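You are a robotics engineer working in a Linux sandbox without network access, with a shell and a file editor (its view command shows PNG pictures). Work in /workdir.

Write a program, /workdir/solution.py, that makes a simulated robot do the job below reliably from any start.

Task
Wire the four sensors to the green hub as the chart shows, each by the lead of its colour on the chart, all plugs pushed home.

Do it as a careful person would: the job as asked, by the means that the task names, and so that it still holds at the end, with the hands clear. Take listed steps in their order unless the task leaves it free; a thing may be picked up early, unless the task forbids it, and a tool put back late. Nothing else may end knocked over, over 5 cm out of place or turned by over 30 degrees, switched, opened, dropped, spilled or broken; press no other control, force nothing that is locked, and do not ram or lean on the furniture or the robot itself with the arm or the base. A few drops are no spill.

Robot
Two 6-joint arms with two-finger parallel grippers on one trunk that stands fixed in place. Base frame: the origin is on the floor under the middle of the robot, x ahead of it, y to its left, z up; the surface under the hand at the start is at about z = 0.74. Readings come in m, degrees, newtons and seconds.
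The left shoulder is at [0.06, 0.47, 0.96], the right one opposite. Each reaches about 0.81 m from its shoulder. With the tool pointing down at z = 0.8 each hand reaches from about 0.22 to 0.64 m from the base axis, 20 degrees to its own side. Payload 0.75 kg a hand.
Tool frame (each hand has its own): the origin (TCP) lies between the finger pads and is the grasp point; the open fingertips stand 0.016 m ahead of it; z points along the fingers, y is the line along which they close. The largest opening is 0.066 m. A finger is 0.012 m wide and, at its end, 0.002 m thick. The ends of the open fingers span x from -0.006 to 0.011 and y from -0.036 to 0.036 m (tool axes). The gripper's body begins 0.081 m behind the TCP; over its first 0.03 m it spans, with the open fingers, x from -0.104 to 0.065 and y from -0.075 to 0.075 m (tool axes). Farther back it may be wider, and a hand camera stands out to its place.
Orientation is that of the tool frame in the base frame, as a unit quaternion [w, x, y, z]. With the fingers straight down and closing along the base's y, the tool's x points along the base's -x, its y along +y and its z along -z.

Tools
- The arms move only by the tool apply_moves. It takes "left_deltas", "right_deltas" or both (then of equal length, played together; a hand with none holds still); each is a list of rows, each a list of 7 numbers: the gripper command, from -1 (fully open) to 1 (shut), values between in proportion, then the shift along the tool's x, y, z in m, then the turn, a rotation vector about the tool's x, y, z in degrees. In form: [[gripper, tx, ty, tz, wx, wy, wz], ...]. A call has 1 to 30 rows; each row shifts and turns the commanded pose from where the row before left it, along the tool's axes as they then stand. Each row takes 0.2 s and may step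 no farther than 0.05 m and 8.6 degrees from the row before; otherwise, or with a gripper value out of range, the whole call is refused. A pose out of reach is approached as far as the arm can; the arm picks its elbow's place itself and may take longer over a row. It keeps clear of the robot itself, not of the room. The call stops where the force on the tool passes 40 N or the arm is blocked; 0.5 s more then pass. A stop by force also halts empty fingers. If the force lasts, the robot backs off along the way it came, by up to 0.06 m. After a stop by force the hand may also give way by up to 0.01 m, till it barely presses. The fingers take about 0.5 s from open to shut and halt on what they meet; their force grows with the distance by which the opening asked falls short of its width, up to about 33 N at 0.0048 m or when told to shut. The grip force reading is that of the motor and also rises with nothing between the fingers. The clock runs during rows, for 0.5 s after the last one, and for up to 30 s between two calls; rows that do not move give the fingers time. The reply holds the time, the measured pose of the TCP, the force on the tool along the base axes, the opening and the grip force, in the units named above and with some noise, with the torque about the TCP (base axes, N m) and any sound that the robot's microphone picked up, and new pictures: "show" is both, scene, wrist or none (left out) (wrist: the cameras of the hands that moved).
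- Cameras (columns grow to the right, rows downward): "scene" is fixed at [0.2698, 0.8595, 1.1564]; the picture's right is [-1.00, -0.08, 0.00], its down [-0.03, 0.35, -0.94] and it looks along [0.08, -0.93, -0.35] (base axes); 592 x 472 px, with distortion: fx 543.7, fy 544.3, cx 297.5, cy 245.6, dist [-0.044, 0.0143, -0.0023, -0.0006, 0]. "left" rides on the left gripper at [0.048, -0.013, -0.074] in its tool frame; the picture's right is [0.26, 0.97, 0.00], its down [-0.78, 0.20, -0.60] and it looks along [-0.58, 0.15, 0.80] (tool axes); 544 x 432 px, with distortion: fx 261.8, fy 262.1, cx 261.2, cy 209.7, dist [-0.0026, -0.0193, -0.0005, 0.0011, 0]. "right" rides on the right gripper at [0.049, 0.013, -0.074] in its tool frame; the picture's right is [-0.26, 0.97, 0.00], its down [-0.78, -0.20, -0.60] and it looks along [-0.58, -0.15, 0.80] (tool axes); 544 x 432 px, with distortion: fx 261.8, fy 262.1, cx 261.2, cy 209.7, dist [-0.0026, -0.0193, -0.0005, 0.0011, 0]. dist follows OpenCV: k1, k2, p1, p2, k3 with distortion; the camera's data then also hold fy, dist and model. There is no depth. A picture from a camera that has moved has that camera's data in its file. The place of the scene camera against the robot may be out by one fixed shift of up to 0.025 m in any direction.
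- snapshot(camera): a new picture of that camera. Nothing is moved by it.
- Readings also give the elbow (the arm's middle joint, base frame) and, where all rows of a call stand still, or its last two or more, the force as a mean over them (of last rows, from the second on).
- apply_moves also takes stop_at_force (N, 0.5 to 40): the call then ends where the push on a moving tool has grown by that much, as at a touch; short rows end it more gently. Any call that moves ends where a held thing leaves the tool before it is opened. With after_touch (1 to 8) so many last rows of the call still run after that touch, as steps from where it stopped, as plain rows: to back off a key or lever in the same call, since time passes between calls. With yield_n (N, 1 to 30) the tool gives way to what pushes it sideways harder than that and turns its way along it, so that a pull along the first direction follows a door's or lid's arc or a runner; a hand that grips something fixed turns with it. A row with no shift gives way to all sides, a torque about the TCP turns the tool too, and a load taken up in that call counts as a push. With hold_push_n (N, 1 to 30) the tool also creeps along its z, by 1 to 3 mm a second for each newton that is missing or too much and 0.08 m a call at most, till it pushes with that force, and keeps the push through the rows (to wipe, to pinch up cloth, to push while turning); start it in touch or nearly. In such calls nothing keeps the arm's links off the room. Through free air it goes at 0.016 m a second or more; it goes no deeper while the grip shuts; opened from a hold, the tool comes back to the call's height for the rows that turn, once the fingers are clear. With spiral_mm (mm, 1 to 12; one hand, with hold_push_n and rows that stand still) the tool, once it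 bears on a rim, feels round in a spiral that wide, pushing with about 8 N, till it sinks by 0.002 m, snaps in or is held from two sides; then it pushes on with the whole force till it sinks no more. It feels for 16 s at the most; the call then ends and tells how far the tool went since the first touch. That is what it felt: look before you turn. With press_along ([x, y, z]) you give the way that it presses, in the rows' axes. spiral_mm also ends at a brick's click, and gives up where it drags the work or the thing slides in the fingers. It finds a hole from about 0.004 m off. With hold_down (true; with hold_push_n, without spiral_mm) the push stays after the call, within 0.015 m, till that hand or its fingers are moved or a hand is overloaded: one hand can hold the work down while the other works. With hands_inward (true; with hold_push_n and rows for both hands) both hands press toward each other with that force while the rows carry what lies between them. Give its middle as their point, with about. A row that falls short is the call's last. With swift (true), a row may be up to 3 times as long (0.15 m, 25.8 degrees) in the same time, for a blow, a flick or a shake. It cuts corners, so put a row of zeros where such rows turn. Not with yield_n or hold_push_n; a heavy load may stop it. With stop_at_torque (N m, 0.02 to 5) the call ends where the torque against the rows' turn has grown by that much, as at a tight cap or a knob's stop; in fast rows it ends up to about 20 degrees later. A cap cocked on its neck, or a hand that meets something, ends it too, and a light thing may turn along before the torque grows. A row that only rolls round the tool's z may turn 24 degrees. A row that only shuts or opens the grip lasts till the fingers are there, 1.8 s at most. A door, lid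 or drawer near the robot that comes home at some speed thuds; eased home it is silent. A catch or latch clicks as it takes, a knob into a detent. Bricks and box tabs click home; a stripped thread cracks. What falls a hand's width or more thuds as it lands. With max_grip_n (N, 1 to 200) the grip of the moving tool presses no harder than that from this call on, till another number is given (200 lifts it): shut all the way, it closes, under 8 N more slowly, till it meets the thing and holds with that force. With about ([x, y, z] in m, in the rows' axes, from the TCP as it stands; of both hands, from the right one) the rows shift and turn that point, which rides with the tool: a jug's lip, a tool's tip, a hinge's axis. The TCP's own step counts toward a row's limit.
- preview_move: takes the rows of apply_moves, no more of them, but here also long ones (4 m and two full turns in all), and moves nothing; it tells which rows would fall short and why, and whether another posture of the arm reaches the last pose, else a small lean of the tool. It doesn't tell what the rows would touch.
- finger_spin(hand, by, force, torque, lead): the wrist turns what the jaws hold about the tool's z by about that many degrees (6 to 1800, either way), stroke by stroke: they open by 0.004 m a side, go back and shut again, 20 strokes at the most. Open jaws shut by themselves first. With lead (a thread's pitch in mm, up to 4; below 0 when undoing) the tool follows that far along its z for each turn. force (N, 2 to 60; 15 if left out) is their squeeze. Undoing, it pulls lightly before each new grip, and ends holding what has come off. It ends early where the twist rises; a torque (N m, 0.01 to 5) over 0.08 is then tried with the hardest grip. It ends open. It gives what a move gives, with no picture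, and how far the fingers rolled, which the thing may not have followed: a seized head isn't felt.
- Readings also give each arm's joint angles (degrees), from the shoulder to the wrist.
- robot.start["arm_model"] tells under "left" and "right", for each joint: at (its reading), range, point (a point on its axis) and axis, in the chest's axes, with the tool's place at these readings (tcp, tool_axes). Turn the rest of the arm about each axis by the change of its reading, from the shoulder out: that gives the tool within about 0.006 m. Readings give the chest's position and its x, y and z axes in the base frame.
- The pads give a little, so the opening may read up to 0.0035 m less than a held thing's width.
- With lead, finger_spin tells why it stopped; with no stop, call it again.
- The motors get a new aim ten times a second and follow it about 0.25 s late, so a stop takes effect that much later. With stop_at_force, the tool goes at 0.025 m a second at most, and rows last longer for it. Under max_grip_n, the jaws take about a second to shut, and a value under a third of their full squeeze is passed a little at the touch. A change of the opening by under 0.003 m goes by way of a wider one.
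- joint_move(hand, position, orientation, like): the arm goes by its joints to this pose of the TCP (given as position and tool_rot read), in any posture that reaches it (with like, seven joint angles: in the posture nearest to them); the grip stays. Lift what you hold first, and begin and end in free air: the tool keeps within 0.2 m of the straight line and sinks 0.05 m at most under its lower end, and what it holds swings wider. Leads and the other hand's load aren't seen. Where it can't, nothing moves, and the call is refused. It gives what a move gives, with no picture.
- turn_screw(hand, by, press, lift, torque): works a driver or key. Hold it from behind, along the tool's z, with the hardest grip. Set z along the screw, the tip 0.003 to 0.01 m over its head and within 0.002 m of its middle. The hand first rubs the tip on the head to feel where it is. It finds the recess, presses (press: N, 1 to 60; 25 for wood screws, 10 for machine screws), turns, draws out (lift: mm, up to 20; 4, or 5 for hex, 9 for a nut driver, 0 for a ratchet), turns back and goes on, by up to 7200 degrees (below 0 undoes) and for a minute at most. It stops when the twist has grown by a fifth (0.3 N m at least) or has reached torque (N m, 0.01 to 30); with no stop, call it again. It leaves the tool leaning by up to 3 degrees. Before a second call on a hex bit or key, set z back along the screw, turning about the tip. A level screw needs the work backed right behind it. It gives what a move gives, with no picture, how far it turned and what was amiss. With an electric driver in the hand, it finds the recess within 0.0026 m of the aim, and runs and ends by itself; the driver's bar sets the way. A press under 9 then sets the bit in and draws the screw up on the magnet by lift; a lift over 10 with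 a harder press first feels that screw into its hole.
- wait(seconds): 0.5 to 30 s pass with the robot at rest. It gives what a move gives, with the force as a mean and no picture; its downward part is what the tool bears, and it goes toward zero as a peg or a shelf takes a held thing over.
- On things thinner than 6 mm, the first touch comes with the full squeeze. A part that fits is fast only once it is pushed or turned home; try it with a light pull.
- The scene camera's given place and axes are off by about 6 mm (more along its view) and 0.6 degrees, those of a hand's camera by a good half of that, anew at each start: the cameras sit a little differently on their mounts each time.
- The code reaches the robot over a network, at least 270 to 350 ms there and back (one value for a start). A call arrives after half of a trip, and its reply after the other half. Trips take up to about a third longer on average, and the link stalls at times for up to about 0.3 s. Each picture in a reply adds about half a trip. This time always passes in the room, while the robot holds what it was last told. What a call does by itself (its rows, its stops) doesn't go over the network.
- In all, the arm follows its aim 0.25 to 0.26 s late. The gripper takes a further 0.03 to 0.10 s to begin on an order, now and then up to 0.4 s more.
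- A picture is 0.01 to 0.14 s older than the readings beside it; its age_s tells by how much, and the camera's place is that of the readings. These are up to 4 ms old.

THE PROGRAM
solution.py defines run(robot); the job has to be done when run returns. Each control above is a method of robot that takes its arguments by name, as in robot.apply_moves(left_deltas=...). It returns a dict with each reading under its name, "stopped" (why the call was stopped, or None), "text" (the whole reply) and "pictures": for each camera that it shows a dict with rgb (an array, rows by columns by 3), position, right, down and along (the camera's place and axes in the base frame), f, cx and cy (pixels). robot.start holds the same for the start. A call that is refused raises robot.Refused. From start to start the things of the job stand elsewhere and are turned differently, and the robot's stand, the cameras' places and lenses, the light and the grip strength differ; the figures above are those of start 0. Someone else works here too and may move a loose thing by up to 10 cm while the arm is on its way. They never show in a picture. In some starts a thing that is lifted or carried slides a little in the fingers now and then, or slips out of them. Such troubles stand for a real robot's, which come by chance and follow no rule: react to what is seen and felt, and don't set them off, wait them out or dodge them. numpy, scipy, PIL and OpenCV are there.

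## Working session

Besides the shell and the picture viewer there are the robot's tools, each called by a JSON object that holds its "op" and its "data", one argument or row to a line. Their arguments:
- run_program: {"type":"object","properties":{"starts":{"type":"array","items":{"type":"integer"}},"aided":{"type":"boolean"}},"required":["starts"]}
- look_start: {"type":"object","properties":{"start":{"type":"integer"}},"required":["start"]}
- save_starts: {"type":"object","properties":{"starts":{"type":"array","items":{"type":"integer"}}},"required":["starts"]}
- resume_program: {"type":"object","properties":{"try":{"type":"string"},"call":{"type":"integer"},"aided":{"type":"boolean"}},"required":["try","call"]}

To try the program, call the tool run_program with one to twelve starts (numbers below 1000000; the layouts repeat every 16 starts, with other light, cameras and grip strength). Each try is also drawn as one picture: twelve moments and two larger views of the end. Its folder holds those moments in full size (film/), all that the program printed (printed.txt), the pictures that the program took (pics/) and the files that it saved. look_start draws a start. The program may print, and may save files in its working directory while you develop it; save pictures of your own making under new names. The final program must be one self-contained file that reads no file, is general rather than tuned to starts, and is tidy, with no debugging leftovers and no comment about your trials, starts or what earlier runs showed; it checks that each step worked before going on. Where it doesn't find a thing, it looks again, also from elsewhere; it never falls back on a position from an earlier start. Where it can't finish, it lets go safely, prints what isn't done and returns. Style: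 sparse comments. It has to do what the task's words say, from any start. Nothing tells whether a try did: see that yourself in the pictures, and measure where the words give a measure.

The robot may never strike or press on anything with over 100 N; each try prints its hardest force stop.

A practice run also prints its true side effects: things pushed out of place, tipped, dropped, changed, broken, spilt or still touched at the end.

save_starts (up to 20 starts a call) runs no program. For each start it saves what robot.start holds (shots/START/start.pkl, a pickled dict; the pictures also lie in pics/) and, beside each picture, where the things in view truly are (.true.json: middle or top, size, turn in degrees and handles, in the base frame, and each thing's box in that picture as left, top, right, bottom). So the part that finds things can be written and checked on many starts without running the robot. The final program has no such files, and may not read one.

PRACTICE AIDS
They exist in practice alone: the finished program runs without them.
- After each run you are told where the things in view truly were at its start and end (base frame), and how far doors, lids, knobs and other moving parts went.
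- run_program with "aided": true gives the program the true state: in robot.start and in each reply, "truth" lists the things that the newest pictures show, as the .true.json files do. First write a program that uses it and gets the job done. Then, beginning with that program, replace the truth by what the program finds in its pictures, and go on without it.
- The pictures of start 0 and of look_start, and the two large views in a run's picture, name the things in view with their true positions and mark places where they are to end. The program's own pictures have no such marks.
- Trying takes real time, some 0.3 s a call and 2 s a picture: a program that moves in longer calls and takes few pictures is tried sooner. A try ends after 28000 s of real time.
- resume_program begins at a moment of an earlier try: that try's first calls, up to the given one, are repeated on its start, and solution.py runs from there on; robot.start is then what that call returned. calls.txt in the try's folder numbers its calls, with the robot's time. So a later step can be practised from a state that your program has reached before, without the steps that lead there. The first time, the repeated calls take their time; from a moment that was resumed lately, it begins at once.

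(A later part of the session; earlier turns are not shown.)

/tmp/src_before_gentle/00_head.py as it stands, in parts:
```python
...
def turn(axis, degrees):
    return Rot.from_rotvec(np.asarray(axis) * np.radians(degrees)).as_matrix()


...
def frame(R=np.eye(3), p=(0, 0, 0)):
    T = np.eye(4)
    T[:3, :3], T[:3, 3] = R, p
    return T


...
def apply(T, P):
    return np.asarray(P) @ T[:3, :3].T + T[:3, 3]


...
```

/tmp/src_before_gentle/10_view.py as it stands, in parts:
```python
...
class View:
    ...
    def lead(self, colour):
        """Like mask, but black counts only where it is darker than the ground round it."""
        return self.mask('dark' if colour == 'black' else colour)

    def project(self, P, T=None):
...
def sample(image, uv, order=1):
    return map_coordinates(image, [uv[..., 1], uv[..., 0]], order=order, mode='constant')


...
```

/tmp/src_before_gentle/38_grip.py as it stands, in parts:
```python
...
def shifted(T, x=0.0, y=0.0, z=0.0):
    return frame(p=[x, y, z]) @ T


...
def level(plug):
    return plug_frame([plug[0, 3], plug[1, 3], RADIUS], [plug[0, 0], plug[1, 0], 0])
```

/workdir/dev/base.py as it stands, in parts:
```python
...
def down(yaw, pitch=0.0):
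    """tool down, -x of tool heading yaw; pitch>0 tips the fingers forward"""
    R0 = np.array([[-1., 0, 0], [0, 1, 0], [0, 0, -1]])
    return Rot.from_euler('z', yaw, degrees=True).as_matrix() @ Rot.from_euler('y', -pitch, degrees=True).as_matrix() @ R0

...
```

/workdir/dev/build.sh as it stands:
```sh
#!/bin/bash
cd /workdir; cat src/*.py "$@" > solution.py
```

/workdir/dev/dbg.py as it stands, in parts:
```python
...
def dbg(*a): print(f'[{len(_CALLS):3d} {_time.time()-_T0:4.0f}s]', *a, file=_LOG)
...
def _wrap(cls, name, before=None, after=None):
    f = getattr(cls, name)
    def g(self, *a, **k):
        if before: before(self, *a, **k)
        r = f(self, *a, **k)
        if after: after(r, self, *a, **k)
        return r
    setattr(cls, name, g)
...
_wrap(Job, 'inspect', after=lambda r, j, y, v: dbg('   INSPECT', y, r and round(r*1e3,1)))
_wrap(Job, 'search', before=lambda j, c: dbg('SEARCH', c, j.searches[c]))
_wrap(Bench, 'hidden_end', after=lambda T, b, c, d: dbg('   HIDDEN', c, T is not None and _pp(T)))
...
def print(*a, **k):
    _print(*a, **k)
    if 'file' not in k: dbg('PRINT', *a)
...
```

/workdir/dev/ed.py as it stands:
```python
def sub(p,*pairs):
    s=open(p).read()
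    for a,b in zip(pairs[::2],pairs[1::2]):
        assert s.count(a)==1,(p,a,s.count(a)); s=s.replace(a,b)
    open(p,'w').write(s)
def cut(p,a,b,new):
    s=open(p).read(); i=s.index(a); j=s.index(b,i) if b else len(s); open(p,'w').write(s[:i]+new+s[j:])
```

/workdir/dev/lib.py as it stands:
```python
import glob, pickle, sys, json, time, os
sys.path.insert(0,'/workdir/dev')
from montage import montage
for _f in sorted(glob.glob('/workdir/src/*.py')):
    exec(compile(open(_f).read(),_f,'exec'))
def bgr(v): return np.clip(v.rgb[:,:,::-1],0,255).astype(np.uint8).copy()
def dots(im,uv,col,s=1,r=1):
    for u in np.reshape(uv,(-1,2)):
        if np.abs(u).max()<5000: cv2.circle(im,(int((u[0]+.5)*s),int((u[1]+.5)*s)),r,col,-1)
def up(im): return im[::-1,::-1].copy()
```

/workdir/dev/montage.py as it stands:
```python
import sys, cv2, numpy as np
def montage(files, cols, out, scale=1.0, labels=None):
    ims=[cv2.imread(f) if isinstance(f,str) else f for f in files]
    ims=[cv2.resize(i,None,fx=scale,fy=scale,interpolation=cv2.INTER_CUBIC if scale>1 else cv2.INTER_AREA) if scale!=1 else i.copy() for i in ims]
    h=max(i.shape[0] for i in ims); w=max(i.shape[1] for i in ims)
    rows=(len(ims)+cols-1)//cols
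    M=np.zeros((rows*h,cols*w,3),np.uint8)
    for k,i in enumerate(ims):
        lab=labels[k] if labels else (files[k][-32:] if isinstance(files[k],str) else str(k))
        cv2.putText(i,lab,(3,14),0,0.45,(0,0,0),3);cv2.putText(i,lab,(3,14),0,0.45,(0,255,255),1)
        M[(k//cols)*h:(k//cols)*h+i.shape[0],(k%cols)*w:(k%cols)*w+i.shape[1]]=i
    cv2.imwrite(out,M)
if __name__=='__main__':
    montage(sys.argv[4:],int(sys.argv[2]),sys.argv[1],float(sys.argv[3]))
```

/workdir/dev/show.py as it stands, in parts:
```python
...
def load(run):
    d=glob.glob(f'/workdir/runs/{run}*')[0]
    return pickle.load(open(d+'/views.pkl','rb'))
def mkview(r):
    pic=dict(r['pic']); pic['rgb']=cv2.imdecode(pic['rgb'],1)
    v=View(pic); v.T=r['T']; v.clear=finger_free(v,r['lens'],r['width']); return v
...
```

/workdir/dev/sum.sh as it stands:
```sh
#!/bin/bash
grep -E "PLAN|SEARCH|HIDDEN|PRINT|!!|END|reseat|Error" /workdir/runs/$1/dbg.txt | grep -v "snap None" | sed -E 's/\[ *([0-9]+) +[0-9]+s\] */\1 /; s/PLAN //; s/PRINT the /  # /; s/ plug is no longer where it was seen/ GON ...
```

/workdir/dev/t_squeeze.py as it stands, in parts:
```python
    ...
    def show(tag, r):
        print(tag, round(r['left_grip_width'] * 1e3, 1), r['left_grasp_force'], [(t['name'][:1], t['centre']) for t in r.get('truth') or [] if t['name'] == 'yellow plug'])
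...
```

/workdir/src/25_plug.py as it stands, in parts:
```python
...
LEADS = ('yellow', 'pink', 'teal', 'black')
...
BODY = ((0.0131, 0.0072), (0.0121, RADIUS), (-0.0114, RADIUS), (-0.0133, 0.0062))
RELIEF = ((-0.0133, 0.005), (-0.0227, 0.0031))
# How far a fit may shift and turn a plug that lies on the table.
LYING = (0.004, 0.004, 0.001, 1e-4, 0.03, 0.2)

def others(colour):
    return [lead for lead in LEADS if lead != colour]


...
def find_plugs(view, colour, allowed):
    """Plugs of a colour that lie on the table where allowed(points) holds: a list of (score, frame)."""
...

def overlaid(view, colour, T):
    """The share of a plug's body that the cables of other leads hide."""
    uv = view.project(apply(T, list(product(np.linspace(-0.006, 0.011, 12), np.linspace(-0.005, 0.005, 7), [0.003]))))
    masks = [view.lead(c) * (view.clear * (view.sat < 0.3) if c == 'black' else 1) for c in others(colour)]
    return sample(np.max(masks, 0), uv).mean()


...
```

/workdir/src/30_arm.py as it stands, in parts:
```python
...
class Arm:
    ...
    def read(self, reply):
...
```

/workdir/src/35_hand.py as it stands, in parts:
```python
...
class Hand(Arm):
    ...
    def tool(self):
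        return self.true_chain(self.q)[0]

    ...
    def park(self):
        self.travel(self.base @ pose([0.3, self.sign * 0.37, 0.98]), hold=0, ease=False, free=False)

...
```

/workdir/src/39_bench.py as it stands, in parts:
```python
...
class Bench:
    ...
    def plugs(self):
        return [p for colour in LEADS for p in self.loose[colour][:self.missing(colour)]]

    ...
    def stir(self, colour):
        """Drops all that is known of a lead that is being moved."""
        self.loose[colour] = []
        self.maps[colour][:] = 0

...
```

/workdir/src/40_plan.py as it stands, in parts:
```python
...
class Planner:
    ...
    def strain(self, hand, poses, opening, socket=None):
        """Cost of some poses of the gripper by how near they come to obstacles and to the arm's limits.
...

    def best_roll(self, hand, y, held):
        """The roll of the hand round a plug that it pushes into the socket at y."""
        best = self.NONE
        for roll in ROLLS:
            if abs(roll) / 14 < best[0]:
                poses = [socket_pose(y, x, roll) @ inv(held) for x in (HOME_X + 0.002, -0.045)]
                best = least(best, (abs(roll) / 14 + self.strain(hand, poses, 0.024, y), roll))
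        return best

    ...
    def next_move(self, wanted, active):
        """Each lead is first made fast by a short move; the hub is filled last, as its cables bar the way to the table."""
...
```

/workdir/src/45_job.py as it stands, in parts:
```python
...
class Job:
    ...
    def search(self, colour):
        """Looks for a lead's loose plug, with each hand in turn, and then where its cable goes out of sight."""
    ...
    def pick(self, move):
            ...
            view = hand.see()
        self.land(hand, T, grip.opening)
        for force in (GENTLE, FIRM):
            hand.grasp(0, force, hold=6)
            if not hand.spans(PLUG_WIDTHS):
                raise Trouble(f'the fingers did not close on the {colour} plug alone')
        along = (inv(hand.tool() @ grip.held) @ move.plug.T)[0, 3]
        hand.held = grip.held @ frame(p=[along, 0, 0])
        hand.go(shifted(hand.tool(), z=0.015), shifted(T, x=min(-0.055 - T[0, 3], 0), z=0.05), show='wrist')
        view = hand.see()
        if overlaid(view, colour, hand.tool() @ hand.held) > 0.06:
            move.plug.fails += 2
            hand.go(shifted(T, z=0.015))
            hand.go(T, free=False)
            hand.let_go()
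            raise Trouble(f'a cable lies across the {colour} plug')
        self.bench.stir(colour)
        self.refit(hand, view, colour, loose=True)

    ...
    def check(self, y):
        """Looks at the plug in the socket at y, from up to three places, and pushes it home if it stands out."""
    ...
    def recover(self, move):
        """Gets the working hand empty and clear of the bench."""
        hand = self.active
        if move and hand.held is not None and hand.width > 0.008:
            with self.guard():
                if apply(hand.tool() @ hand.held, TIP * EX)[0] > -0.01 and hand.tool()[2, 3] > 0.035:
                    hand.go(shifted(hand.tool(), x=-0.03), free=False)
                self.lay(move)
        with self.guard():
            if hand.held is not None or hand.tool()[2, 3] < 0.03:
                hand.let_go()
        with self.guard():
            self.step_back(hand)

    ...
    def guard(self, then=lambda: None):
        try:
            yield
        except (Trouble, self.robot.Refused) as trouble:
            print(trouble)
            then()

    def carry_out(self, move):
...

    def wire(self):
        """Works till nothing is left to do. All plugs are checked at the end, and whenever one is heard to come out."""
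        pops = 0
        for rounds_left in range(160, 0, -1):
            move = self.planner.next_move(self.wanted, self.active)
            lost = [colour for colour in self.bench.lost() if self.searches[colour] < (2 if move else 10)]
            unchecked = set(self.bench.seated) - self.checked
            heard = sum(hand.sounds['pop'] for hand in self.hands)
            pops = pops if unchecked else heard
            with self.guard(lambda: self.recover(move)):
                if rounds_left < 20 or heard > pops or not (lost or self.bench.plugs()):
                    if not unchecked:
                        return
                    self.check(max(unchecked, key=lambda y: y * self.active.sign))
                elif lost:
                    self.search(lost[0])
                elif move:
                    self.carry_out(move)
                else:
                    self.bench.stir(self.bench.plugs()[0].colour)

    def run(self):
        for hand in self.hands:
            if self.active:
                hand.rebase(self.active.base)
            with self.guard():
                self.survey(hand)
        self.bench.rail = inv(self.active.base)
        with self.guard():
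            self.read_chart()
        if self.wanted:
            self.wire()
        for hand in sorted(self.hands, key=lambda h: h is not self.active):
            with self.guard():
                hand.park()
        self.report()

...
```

```bash
cd /workdir && cp /tmp/final_v3.py solution.py && ls runs/*/views.pkl | wc -l && ls runs/*/views.pkl | cut -d/ -f2 | tail -60 | tr '\n' ' ' && sed -n 1,40p dev/show.py && df -h /workdir | tail -1
```

```text
74
013_start27 013_start31 014_start19 014_start27 015_start34 015_start36 015_start37 015_start38 017_start37 017_start38 018_start35 018_start37 019_start39 019_start40 019_start41 019_start42 019_start43 019_start44 020_start45 020_start46 020_start47 020_start48 020_start49 020_start50 021_start48 021_start52 021_start53 022_start51 022_start53 022_start54 022_start55 022_start56 022_start57 023_start58 023_start59 023_start60 023_start61 023_start62 023_start63 023_start64 023_start65 025_start66 025_start68 026_start67 026_start69 026_start70 026_start71 026_start72 026_start73 026_start74 026_start78 028_start76 028_start77 028_start79 028_start80 028_start81 028_start82 030_start110 030_start83 030_start84 """show.py RUN view numbers... : montage of logged views"""
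exec(open('/workdir/dev/lib.py').read())
def load(run):
    d=glob.glob(f'/workdir/runs/{run}*')[0]
    return pickle.load(open(d+'/views.pkl','rb'))
def mkview(r):
    pic=dict(r['pic']); pic['rgb']=cv2.imdecode(pic['rgb'],1)
    v=View(pic); v.T=r['T']; v.clear=finger_free(v,r['lens'],r['width']); return v
def origin(V):
    P=np.array([t['centre'] for r in V for t in r['truth'] or [] if t['name'].endswith(' plug') and abs(t['centre'][2]-0.782)<0.0015])
    x0=np.median(P[:,0]); P=P[abs(P[:,0]-x0)<0.002]; ys=np.array([*PORTS.values(),*SENSORS.values()])
    g=-V[-1]['base'][1,3]+np.arange(-0.02,0.02,0.0005)
    y0=g[np.argmin([np.abs(P[:,1,None]-y-ys).min(1).mean() for y in g])]
    return np.array([x0+0.0185,y0,TABLE_Z])
if __name__=='__main__':
    V,C=load(sys.argv[1]); ims=[]; nos=[int(a) for a in sys.argv[2:]]
    for k in nos:
        r=V[k]; v=mkview(r); im=cv2.imdecode(r['pic']['rgb'],1)[:,:,::-1].copy()
        if r['edges'] is not None: dots(im,v.project(EDGE_P[r['edges']]),(0,0,255),r=0)
        if 'fit' in r:
            for part in (BODY,RELIEF,PIN): dots(im,v.project(apply(r['fit'][1],outline(v,r['fit'][1],part)[0])),(0,255,0),r=0)
        ims.append(im)
    montage(ims,min(3,len(ims)),'/workdir/out/a.png',1.0,[str(k) for k in nos])
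/dev/vda        252G   11G   71G  14% /
```

```bash
cd /workdir && cat dev/lib.py | head -30 && cat > dev/mine_pin.py <<'E'
exec(open('/workdir/dev/show.py').read().split("if __name__")[0])
import multiprocessing as mp
def pin_cover(view, colour, T):
    xs=np.arange(0.013,0.0341,0.001)
    uv=view.project(apply(T,[[(x,y,0.003) for y in (-0.002,0,0.002)] for x in xs]))
    out={}
    for c in others(colour):
        m=view.lead(c)*(view.clear*(view.sat<0.3) if c=='black' else 1)
        out[c]=sample(m,uv).mean(1)
    return out
def one(f):
    run=f.split('/')[-2]; V,C=pickle.load(open(f,'rb')); res=[]
    for k,r in enumerate(V):
        if k and r['held'] is not None and V[k-1]['held'] is None and 'fit' in r:
            v=mkview(r); colour,T=r['fit']
            o=pin_cover(v,colour,T); c=max(o,key=lambda c:o[c].sum())
            res.append((run,k,colour,c,o[c].mean(),np.convolve(o[c],np.ones(3)/3,'valid').max()))
    return res
if __name__=='__main__':
    fs=[f for f in sorted(glob.glob('/workdir/runs/*/views.pkl')) if f.split('/')[-2][:3]>='019']
    R=sum(mp.Pool(2).map(one,fs),[])
    pickle.dump(R,open('/workdir/out/pin.pkl','wb'))
    print(len(R))
    for r in sorted(R,key=lambda r:-r[5])[:40]: print(r[:4],round(r[4],2),round(r[5],2))
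E
python3 dev/mine_pin.py
```

```text
import glob, pickle, sys, json, time, os
sys.path.insert(0,'/workdir/dev')
from montage import montage
for _f in sorted(glob.glob('/workdir/src/*.py')):
    exec(compile(open(_f).read(),_f,'exec'))
def bgr(v): return np.clip(v.rgb[:,:,::-1],0,255).astype(np.uint8).copy()
def dots(im,uv,col,s=1,r=1):
    for u in np.reshape(uv,(-1,2)):
        if np.abs(u).max()<5000: cv2.circle(im,(int((u[0]+.5)*s),int((u[1]+.5)*s)),r,col,-1)
def up(im): return im[::-1,::-1].copy()
495
('019_start40', 118, 'pink', 'teal') 0.33 1.0
('020_start45', 97, 'black', 'teal') 0.49 1.0
('020_start48', 277, 'pink', 'black') 0.43 1.0
('021_start52', 131, 'teal', 'yellow') 0.24 1.0
('022_start55', 86, 'black', 'yellow') 0.45 1.0
('023_start58', 96, 'pink', 'yellow') 0.53 1.0
('023_start64', 72, 'yellow', 'teal') 0.26 1.0
('026_start73', 57, 'yellow', 'teal') 0.19 1.0
('026_start78', 73, 'yellow', 'pink') 0.21 1.0
('030_start83', 88, 'black', 'teal') 0.35 1.0
('023_start61', 98, 'black', 'teal') 0.35 1.0
('019_start43', 173, 'pink', 'yellow') 0.25 1.0
('022_start51', 82, 'pink', 'teal') 0.16 1.0
('020_start48', 169, 'black', 'yellow') 0.2 0.98
('028_start80', 123, 'black', 'yellow') 0.51 0.98
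('028_start79', 117, 'pink', 'yellow') 0.4 0.98
('021_start53', 111, 'teal', 'yellow') 0.2 0.98
('020_start48', 269, 'pink', 'teal') 0.21 0.96
('022_start54', 92, 'black', 'yellow') 0.19 0.9
('022_start56', 120, 'teal', 'black') 0.17 0.9
('023_start62', 76, 'teal', 'pink') 0.11 0.8
('026_start71', 143, 'teal', 'yellow') 0.22 0.75
('028_start77', 139, 'pink', 'black') 0.22 0.72
('026_start70', 58, 'yellow', 'pink') 0.1 0.72
('026_start73', 94, 'black', 'teal') 0.1 0.69
('026_start67', 14, 'pink', 'yellow') 0.09 0.65
('030_start83', 14, 'pink', 'yellow') 0.09 0.64
('028_start80', 28, 'pink', 'yellow') 0.08 0.6
('026_start67', 115, 'pink', 'yellow') 0.08 0.58
('026_start67', 99, 'yellow', 'black') 0.18 0.58
('021_start48', 28, 'pink', 'yellow') 0.08 0.56
('028_start79', 56, 'teal', 'yellow') 0.08 0.55
('028_start76', 14, 'pink', 'yellow') 0.07 0.54
('020_start48', 25, 'pink', 'yellow') 0.07 0.51
('020_start49', 35, 'teal', 'yellow') 0.06 0.42
('021_start48', 93, 'yellow', 'teal') 0.05 0.4
('022_start51', 14, 'pink', 'yellow') 0.05 0.36
('023_start58', 68, 'teal', 'yellow') 0.05 0.34
('023_start65', 56, 'teal', 'yellow') 0.05 0.33
('026_start67', 128, 'teal', 'yellow') 0.08 0.31
```

```bash
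cd /workdir && cat > dev/crops.py <<'E'
exec(open('/workdir/dev/show.py').read().split("if __name__")[0])
R=sorted(pickle.load(open('/workdir/out/pin.pkl','rb')),key=lambda r:-r[5])[:30]
ims=[];names=[];cache={}
for run,k,colour,c,m,mx in R:
    V,C=load(run); r=V[k]; v=mkview(r); im=cv2.imdecode(r['pic']['rgb'],1)[:,:,::-1].copy()
    T=r['fit'][1]; u=v.project(apply(T,[0.015,0,0])).astype(int)
    dots(im,v.project(apply(T,[(x,0,0.003) for x in (0.013,0.024,0.034)])),(0,255,0),r=0)
    ims.append(im[max(u[1]-70,0):u[1]+70,u[0]-70:u[0]+70]); names.append(f'{run[-2:]}:{k} {c[0]} {m:.2f} {mx:.2f}')
montage(ims,6,'/workdir/out/a.png',1.6,names)
E
python3 dev/crops.py
```

```text
(no output)
```

View /workdir/out/a.png

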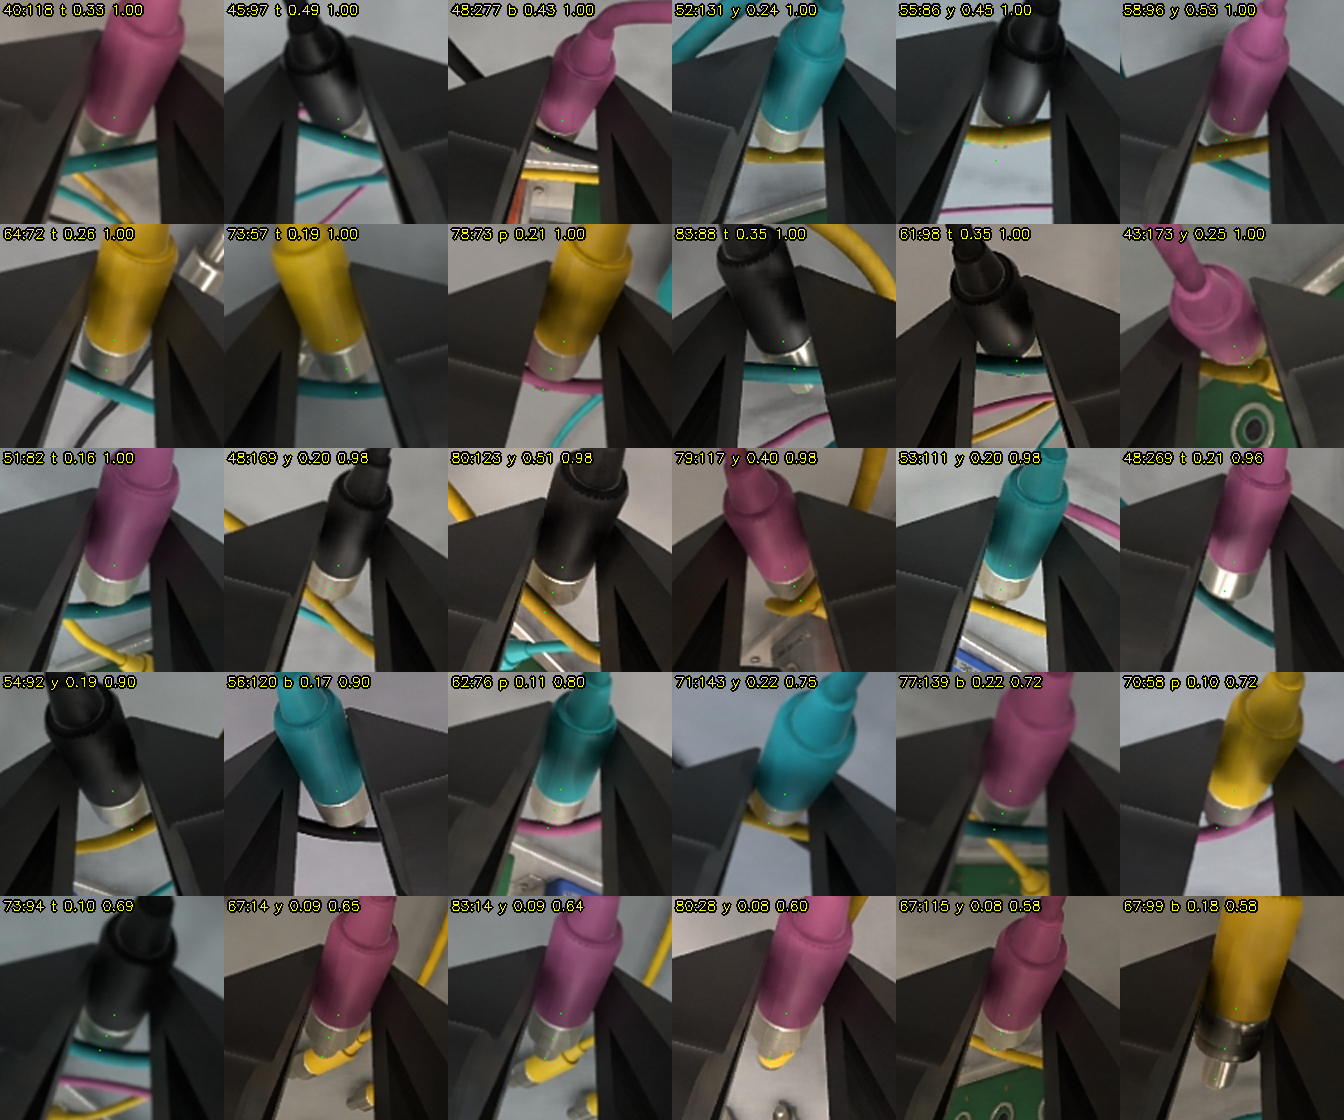

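```bash
cd /workdir && cat > dev/after.py <<'E'
exec(open('/workdir/dev/show.py').read().split("if __name__")[0])
ims=[];names=[]
for a in sys.argv[1:]:
    run,k=a.split(':'); k=int(k); V,C=load(run)
    for j in (k-1,k+1,k+2,k+5):
        ims.append(cv2.imdecode(V[j]['pic']['rgb'],1)[:,:,::-1].copy()); names.append(f'{run[-2:]}:{j}')
montage(ims,4,'/workdir/out/a.png',0.55,names)
E
python3 dev/after.py 019_start40:118 020_start45:97 022_start55:86 023_start58:96 030_start83:88 023_start61:98
```

```text
(no output)
```

View /workdir/out/a.png

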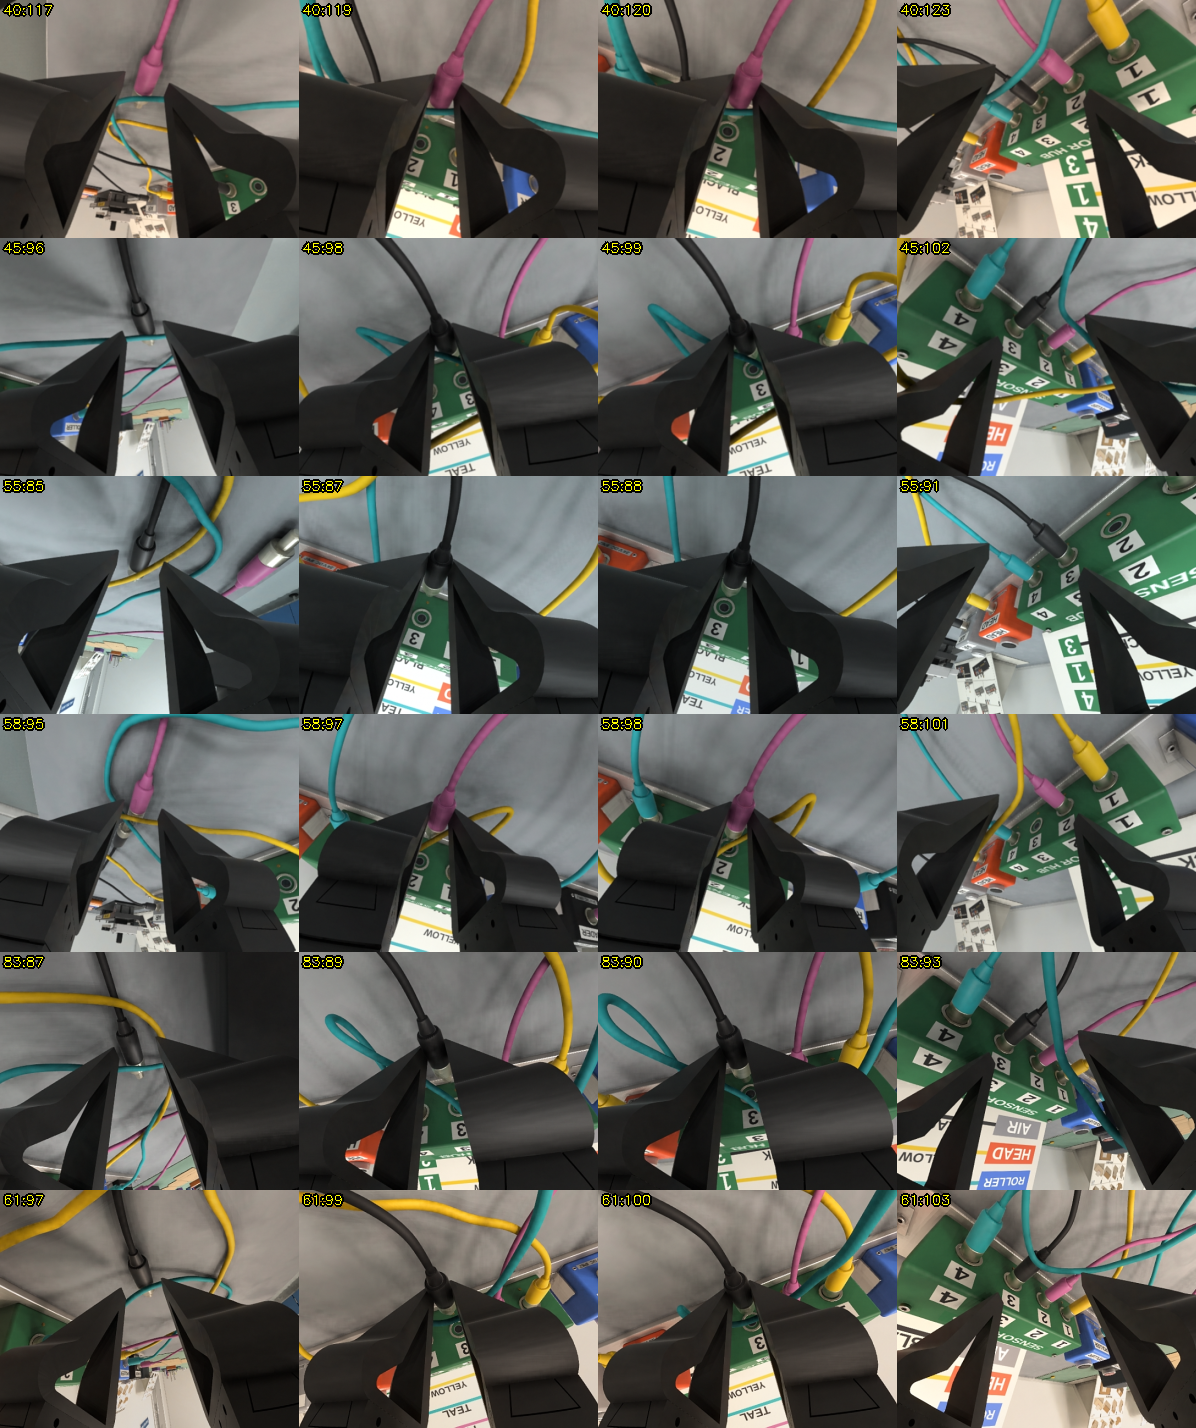

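```bash
cd /workdir && python3 - <<'E'
exec(open('/workdir/dev/ed.py').read())
sub('src/25_plug.py',
'''def overlaid(view, colour, T):
    """The share of a plug's body that the cables of other leads hide."""
    uv = view.project(apply(T, list(product(np.linspace(-0.006, 0.011, 12), np.linspace(-0.005, 0.005, 7), [0.003]))))
    masks = [view.lead(c) * (view.clear * (view.sat < 0.3) if c == 'black' else 1) for c in others(colour)]
''',
'''def overlaid(view, T, part, colours):
    """The share of a plug's part, given as a range of x, that the cables of these leads hide."""
    uv = view.project(apply(T, list(product(np.linspace(*part, 12), np.linspace(-0.005, 0.005, 7), [0.003]))))
    masks = [view.lead(c) * (view.clear * (view.sat < 0.3) if c == 'black' else 1) for c in colours]
''')
E
cat > dev/mine_pin2.py <<'E'
exec(open('/workdir/dev/show.py').read().split("if __name__")[0])
import multiprocessing as mp
def one(f):
    run=f.split('/')[-2]; V,C=pickle.load(open(f,'rb')); res=[]
    for k,r in enumerate(V):
        if k and r['held'] is not None and V[k-1]['held'] is None and 'fit' in r:
            colour=r['fit'][0]; d=V[k-1]; v=mkview(d)
            tip=apply(d['tool'],[0,0,0.03])
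            P=find_plugs(v,colour,lambda P:np.linalg.norm(P[:,:2]-tip[:2],axis=1)<0.03)
            if not P: continue
            T=min(P,key=lambda p:np.linalg.norm(p[1][:2,3]-tip[:2]))[1]
            res.append((run,k,colour,overlaid(v,T,(0.019,0.038),LEADS),overlaid(v,T,(0.016,0.038),others(colour)),T))
    return res
if __name__=='__main__':
    fs=[f for f in sorted(glob.glob('/workdir/runs/*/views.pkl')) if f.split('/')[-2][:3]>='019']
    R=sum(mp.Pool(2).map(one,fs),[])
    R.sort(key=lambda r:-r[3])
    print(len(R),[ (t,sum(r[3]>t for r in R),sum(r[4]>t for r in R)) for t in (0.05,0.1,0.15,0.2,0.3)])
    for r in R:
        if (r[0][-2:],r[1]) in (('40',118),('45',97),('48',277),('55',86),('58',96),('83',88),('61',98),('80',123),('62',76)): print(r[:3],round(r[3],2),round(r[4],2))
    ims=[];names=[]
    for run,k,colour,a,b,T in R[:40]:
        V,C=load(run); r=V[k-1]; v=mkview(r); im=cv2.imdecode(r['pic']['rgb'],1)[:,:,::-1].copy()
        u=v.project(apply(T,[0.015,0,0])).astype(int)
        dots(im,v.project(apply(T,[(x,0,0.003) for x in (0.019,0.038)])),(0,255,0),r=1)
        ims.append(im[max(u[1]-55,0):u[1]+55,u[0]-55:u[0]+55]); names.append(f'{run[-2:]}:{k} {a:.2f} {b:.2f}')
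    montage(ims,8,'/workdir/out/a.png',1.4,names)
E
python3 dev/mine_pin2.py
```

```text
494 [(0.05, np.int64(101), np.int64(77)), (0.1, np.int64(62), np.int64(49)), (0.15, np.int64(39), np.int64(32)), (0.2, np.int64(30), np.int64(28)), (0.3, np.int64(19), np.int64(17))]
('023_start58', 96, 'pink') 0.7 0.62
('022_start55', 86, 'black') 0.59 0.56
('023_start62', 76, 'teal') 0.4 0.34
('020_start48', 277, 'pink') 0.37 0.36
('019_start40', 118, 'pink') 0.3 0.28
('030_start83', 88, 'black') 0.28 0.27
('020_start45', 97, 'black') 0.27 0.33
('023_start61', 98, 'black') 0.25 0.31
('028_start80', 123, 'black') 0.0 0.0
```

View /workdir/out/a.png

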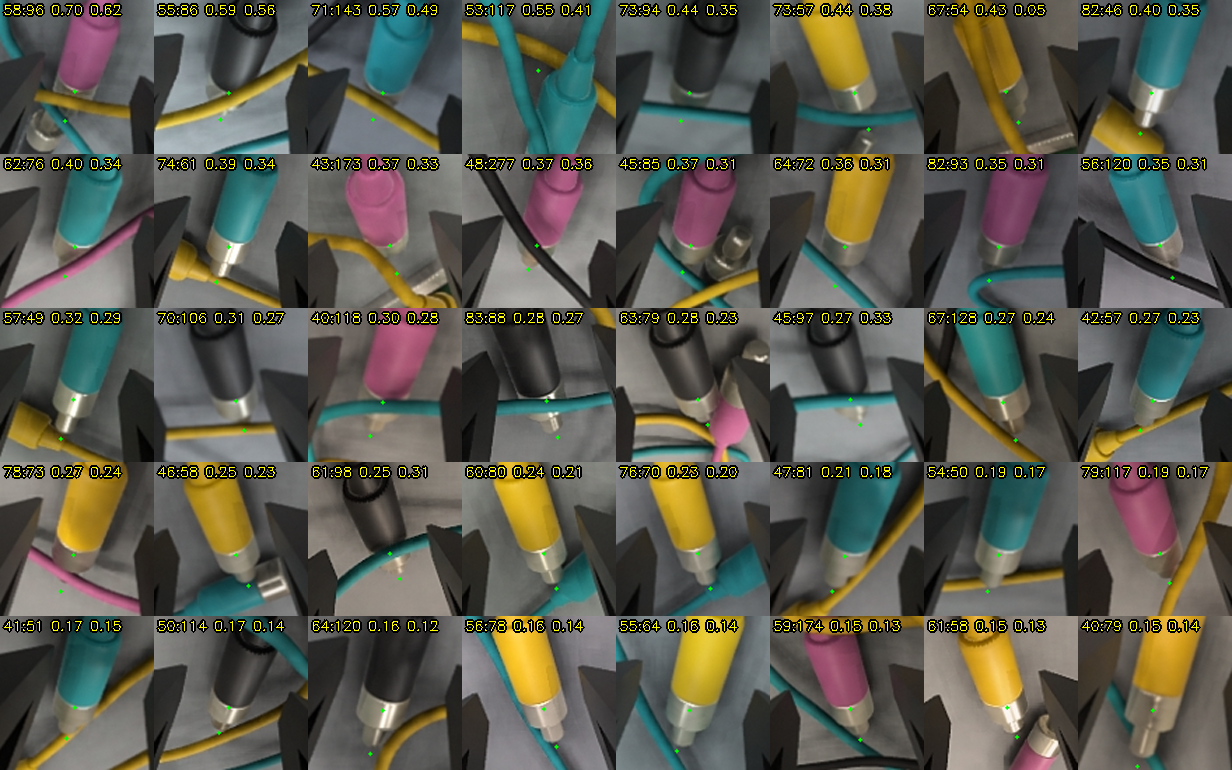

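```bash
cd /workdir && dev/sum.sh 023_start62 110 | sed -n 1,60p | cut -c1-110 | tail -42; python3 dev/after.py 023_start62:76 023_start62:82 023_start62:88
```

```text
289 PRINT a cable lies across the yellow plug
290 tug l yellow -110,207 h56 f3 y63 
298   # fingers do not hold the yellow cable alone
299 tug l yellow -111,206 h57 f3 y63 
303   # yellow cable is not where it was seen
304 SEARCH yellow 1
305 !! None stopped in row 25 (left hand): the force on the tool passed its limit at 40 N (the readings are fr
305   # left hand was stopped: stopped in row 25 (left hand): the force on the tool passed its limit at 40 N (
306 !! pop None
316   # yellow plug is not in its socket
318 tug l yellow -67,268 h42 f0 y63 
321   # yellow cable cannot be gripped
322 SEARCH yellow 2
330 HIDDEN yellow [-189.2  191.2    7.5] h123 el0
334 connect l yellow -210,33 h-61 f0 y63 p18 r0 a0 o28
338   # yellow GONE
339 relay r yellow -218,14 h-23 f0 y63 p-12 r0 a0 o24
342   # yellow GONE
343 SEARCH yellow 3
347 tug l yellow -53,-66 h-26 f0 y63 
351   # yellow cable is not where it was seen
352 SEARCH yellow 4
361 HIDDEN yellow False
361 SEARCH yellow 5
367 tug r yellow -34,-16 h31 f0 y63 
370   # yellow cable cannot be gripped
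371 SEARCH yellow 6
375 relay l yellow -28,70 h-10 f0 y63 p26 r0 a-4 o28
376   # yellow GONE
377 SEARCH yellow 7
385 HIDDEN yellow False
385 SEARCH yellow 8
390 relay r yellow -61,-17 h-1 f0 y63 p26 r0 a4 o24
393   # yellow GONE
394 SEARCH yellow 9
400 connect l yellow -201,10 h19 f0 y63 p18 r0 a0 o28
401   # yellow GONE
402 connect l yellow -119,5 h24 f0 y63 p18 r10 a0 o28
403   # yellow GONE
404 tug r yellow -10,-0 h23 f0 y63 
407   # yellow cable cannot be gripped
420 PRINT Not done: the yellow lead is not plugged into the orange sensor.
```

View /workdir/out/a.png

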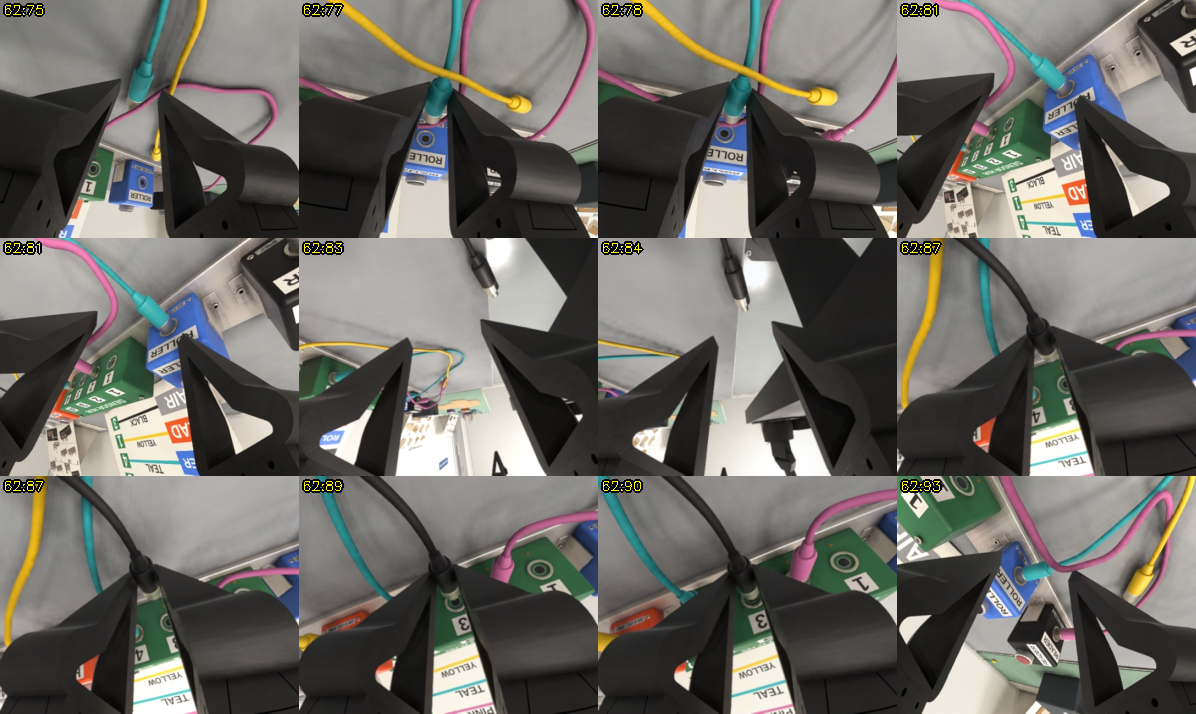

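```bash
cd /workdir && python3 - <<'E'
exec(open('/workdir/dev/ed.py').read())
sub('src/25_plug.py',
"""RELIEF = ((-0.0133, 0.005), (-0.0227, 0.0031))
""",
"""RELIEF = ((-0.0133, 0.005), (-0.0227, 0.0031))
BODY_SPAN, PIN_SPAN = (-0.006, 0.011), (0.019, 0.038)
""",
'''def overlaid(view, T, part, colours):
    """The share of a plug's part, given as a range of x, that the cables of these leads hide."""
    uv = view.project(apply(T, list(product(np.linspace(*part, 12),''',
'''def overlaid(view, T, span, colours):
    """The share of a plug, over a span of its x, that the cables of these leads hide."""
    uv = view.project(apply(T, list(product(np.linspace(*span, 12),''')
sub('src/40_plan.py',
'''    def best_roll(self, hand, y, held):
''',
'''    def way_up(self, hand, lying, T, crossed):
        """Poses that lift a plug gripped at T. With a cable across its pin it is first drawn back, nose down."""
        def moved(back, up, dip=0):
            return lying @ frame(turn(EY, dip), [-back, 0, up]) @ inv(lying) @ T

        def raised(P):
            return shifted(P, x=min(-0.055 - P[0, 3], 0), z=0.05)

        for back, dip in product((0.045, 0.03), (20, 0)) if crossed else ():
            way = [moved(0.004, 0.004), moved(back, 0.005 + dip / 2000, dip), raised(moved(back, 0))]
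            if self.strain(hand, way, hand.width) < np.inf:
                return way
        return [shifted(hand.tool(), z=0.015), raised(T)]

    def best_roll(self, hand, y, held):
''')
sub('src/45_job.py',
"""        hand.go(shifted(hand.tool(), z=0.015), shifted(T, x=min(-0.055 - T[0, 3], 0), z=0.05), show='wrist')
        view = hand.see()
        if overlaid(view, colour, hand.tool() @ hand.held) > 0.06:
""",
"""        crossed = overlaid(view, move.plug.T, PIN_SPAN, LEADS) > 0.12
        hand.go(*self.planner.way_up(hand, level(move.plug.T), T, crossed), show='wrist')
        view = hand.see()
        if overlaid(view, hand.tool() @ hand.held, BODY_SPAN, others(colour)) > 0.06:
""",
"""        hand = self.active
        if move and hand.held""",
"""        hand = self.active
        if hand.reply['stopped']:
            self.checked = set()
        if move and hand.held""")
cut('src/45_job.py','    def wire(self):','    def run(self):','''    def pops(self):
        return sum(hand.sounds['pop'] for hand in self.hands)

    def wire(self):
        """Works till nothing is left to do. All plugs are checked at the end, and whenever one is heard to come out."""
        pops, doubt = 0, False
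        for rounds_left in range(160, 0, -1):
            if self.pops() > pops:
                pops, doubt, self.checked = self.pops(), True, set()
            move = self.planner.next_move(self.wanted, self.active)
            lost = [colour for colour in self.bench.lost() if self.searches[colour] < (2 if move else 10)]
            unchecked = set(self.bench.seated) - self.checked
            doubt, ending = doubt and unchecked, rounds_left < 20 or not (lost or self.bench.plugs())
            with self.guard(lambda: self.recover(move)):
                if unchecked and (doubt or ending):
                    self.check(max(unchecked, key=lambda y: y * self.active.sign))
                elif ending:
                    self.active.park()
                    if self.pops() == pops:
                        return
                elif lost:
                    self.search(lost[0])
                elif move:
                    self.carry_out(move)
                else:
                    self.bench.stir(self.bench.plugs()[0].colour)

''')
E
sed -n '/    def run(self):/,$p' src/45_job.py | head -20
```

```text
    def run(self):
        for hand in self.hands:
            if self.active:
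                hand.rebase(self.active.base)
            with self.guard():
                self.survey(hand)
        self.bench.rail = inv(self.active.base)
        with self.guard():
            self.read_chart()
        if self.wanted:
            self.wire()
        for hand in sorted(self.hands, key=lambda h: h is not self.active):
            with self.guard():
                hand.park()
        self.report()

    def report(self):
        if not self.wanted:
            return print('Not done: the chart could not be read, so nothing was wired.')
        names = {**{y: f'hub port {n}' for n, y in PORTS.items()}, **{y: f'the {c} sensor' for c, y in SENSORS.items()}}
```

```bash
cd /workdir && python3 - <<'E'
exec(open('/workdir/dev/ed.py').read())
sub('src/45_job.py',"if hand.reply['stopped']:","if hand.reply.get('stopped'):",
"""            doubt, ending = doubt and unchecked, rounds_left < 20 or not (lost or self.bench.plugs())
""","""            doubt &= bool(unchecked)
            ending = rounds_left < 20 or not (lost or self.bench.plugs())
""")
sub('dev/dbg.py',"_wrap(Job, 'search',","_wrap(Planner, 'way_up', after=lambda w, p, h, l, T, c: c and dbg('PRINT (crossed)', 'view', len(_VIEWS), len(w), np.round((w[1][:3,3]-T[:3,3])*1e3)))\n_wrap(Job, 'search',")
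E
dev/build.sh dev/dbg.py && python3 -c "import ast;ast.parse(open('solution.py').read())"
```

```text
(no output)
```

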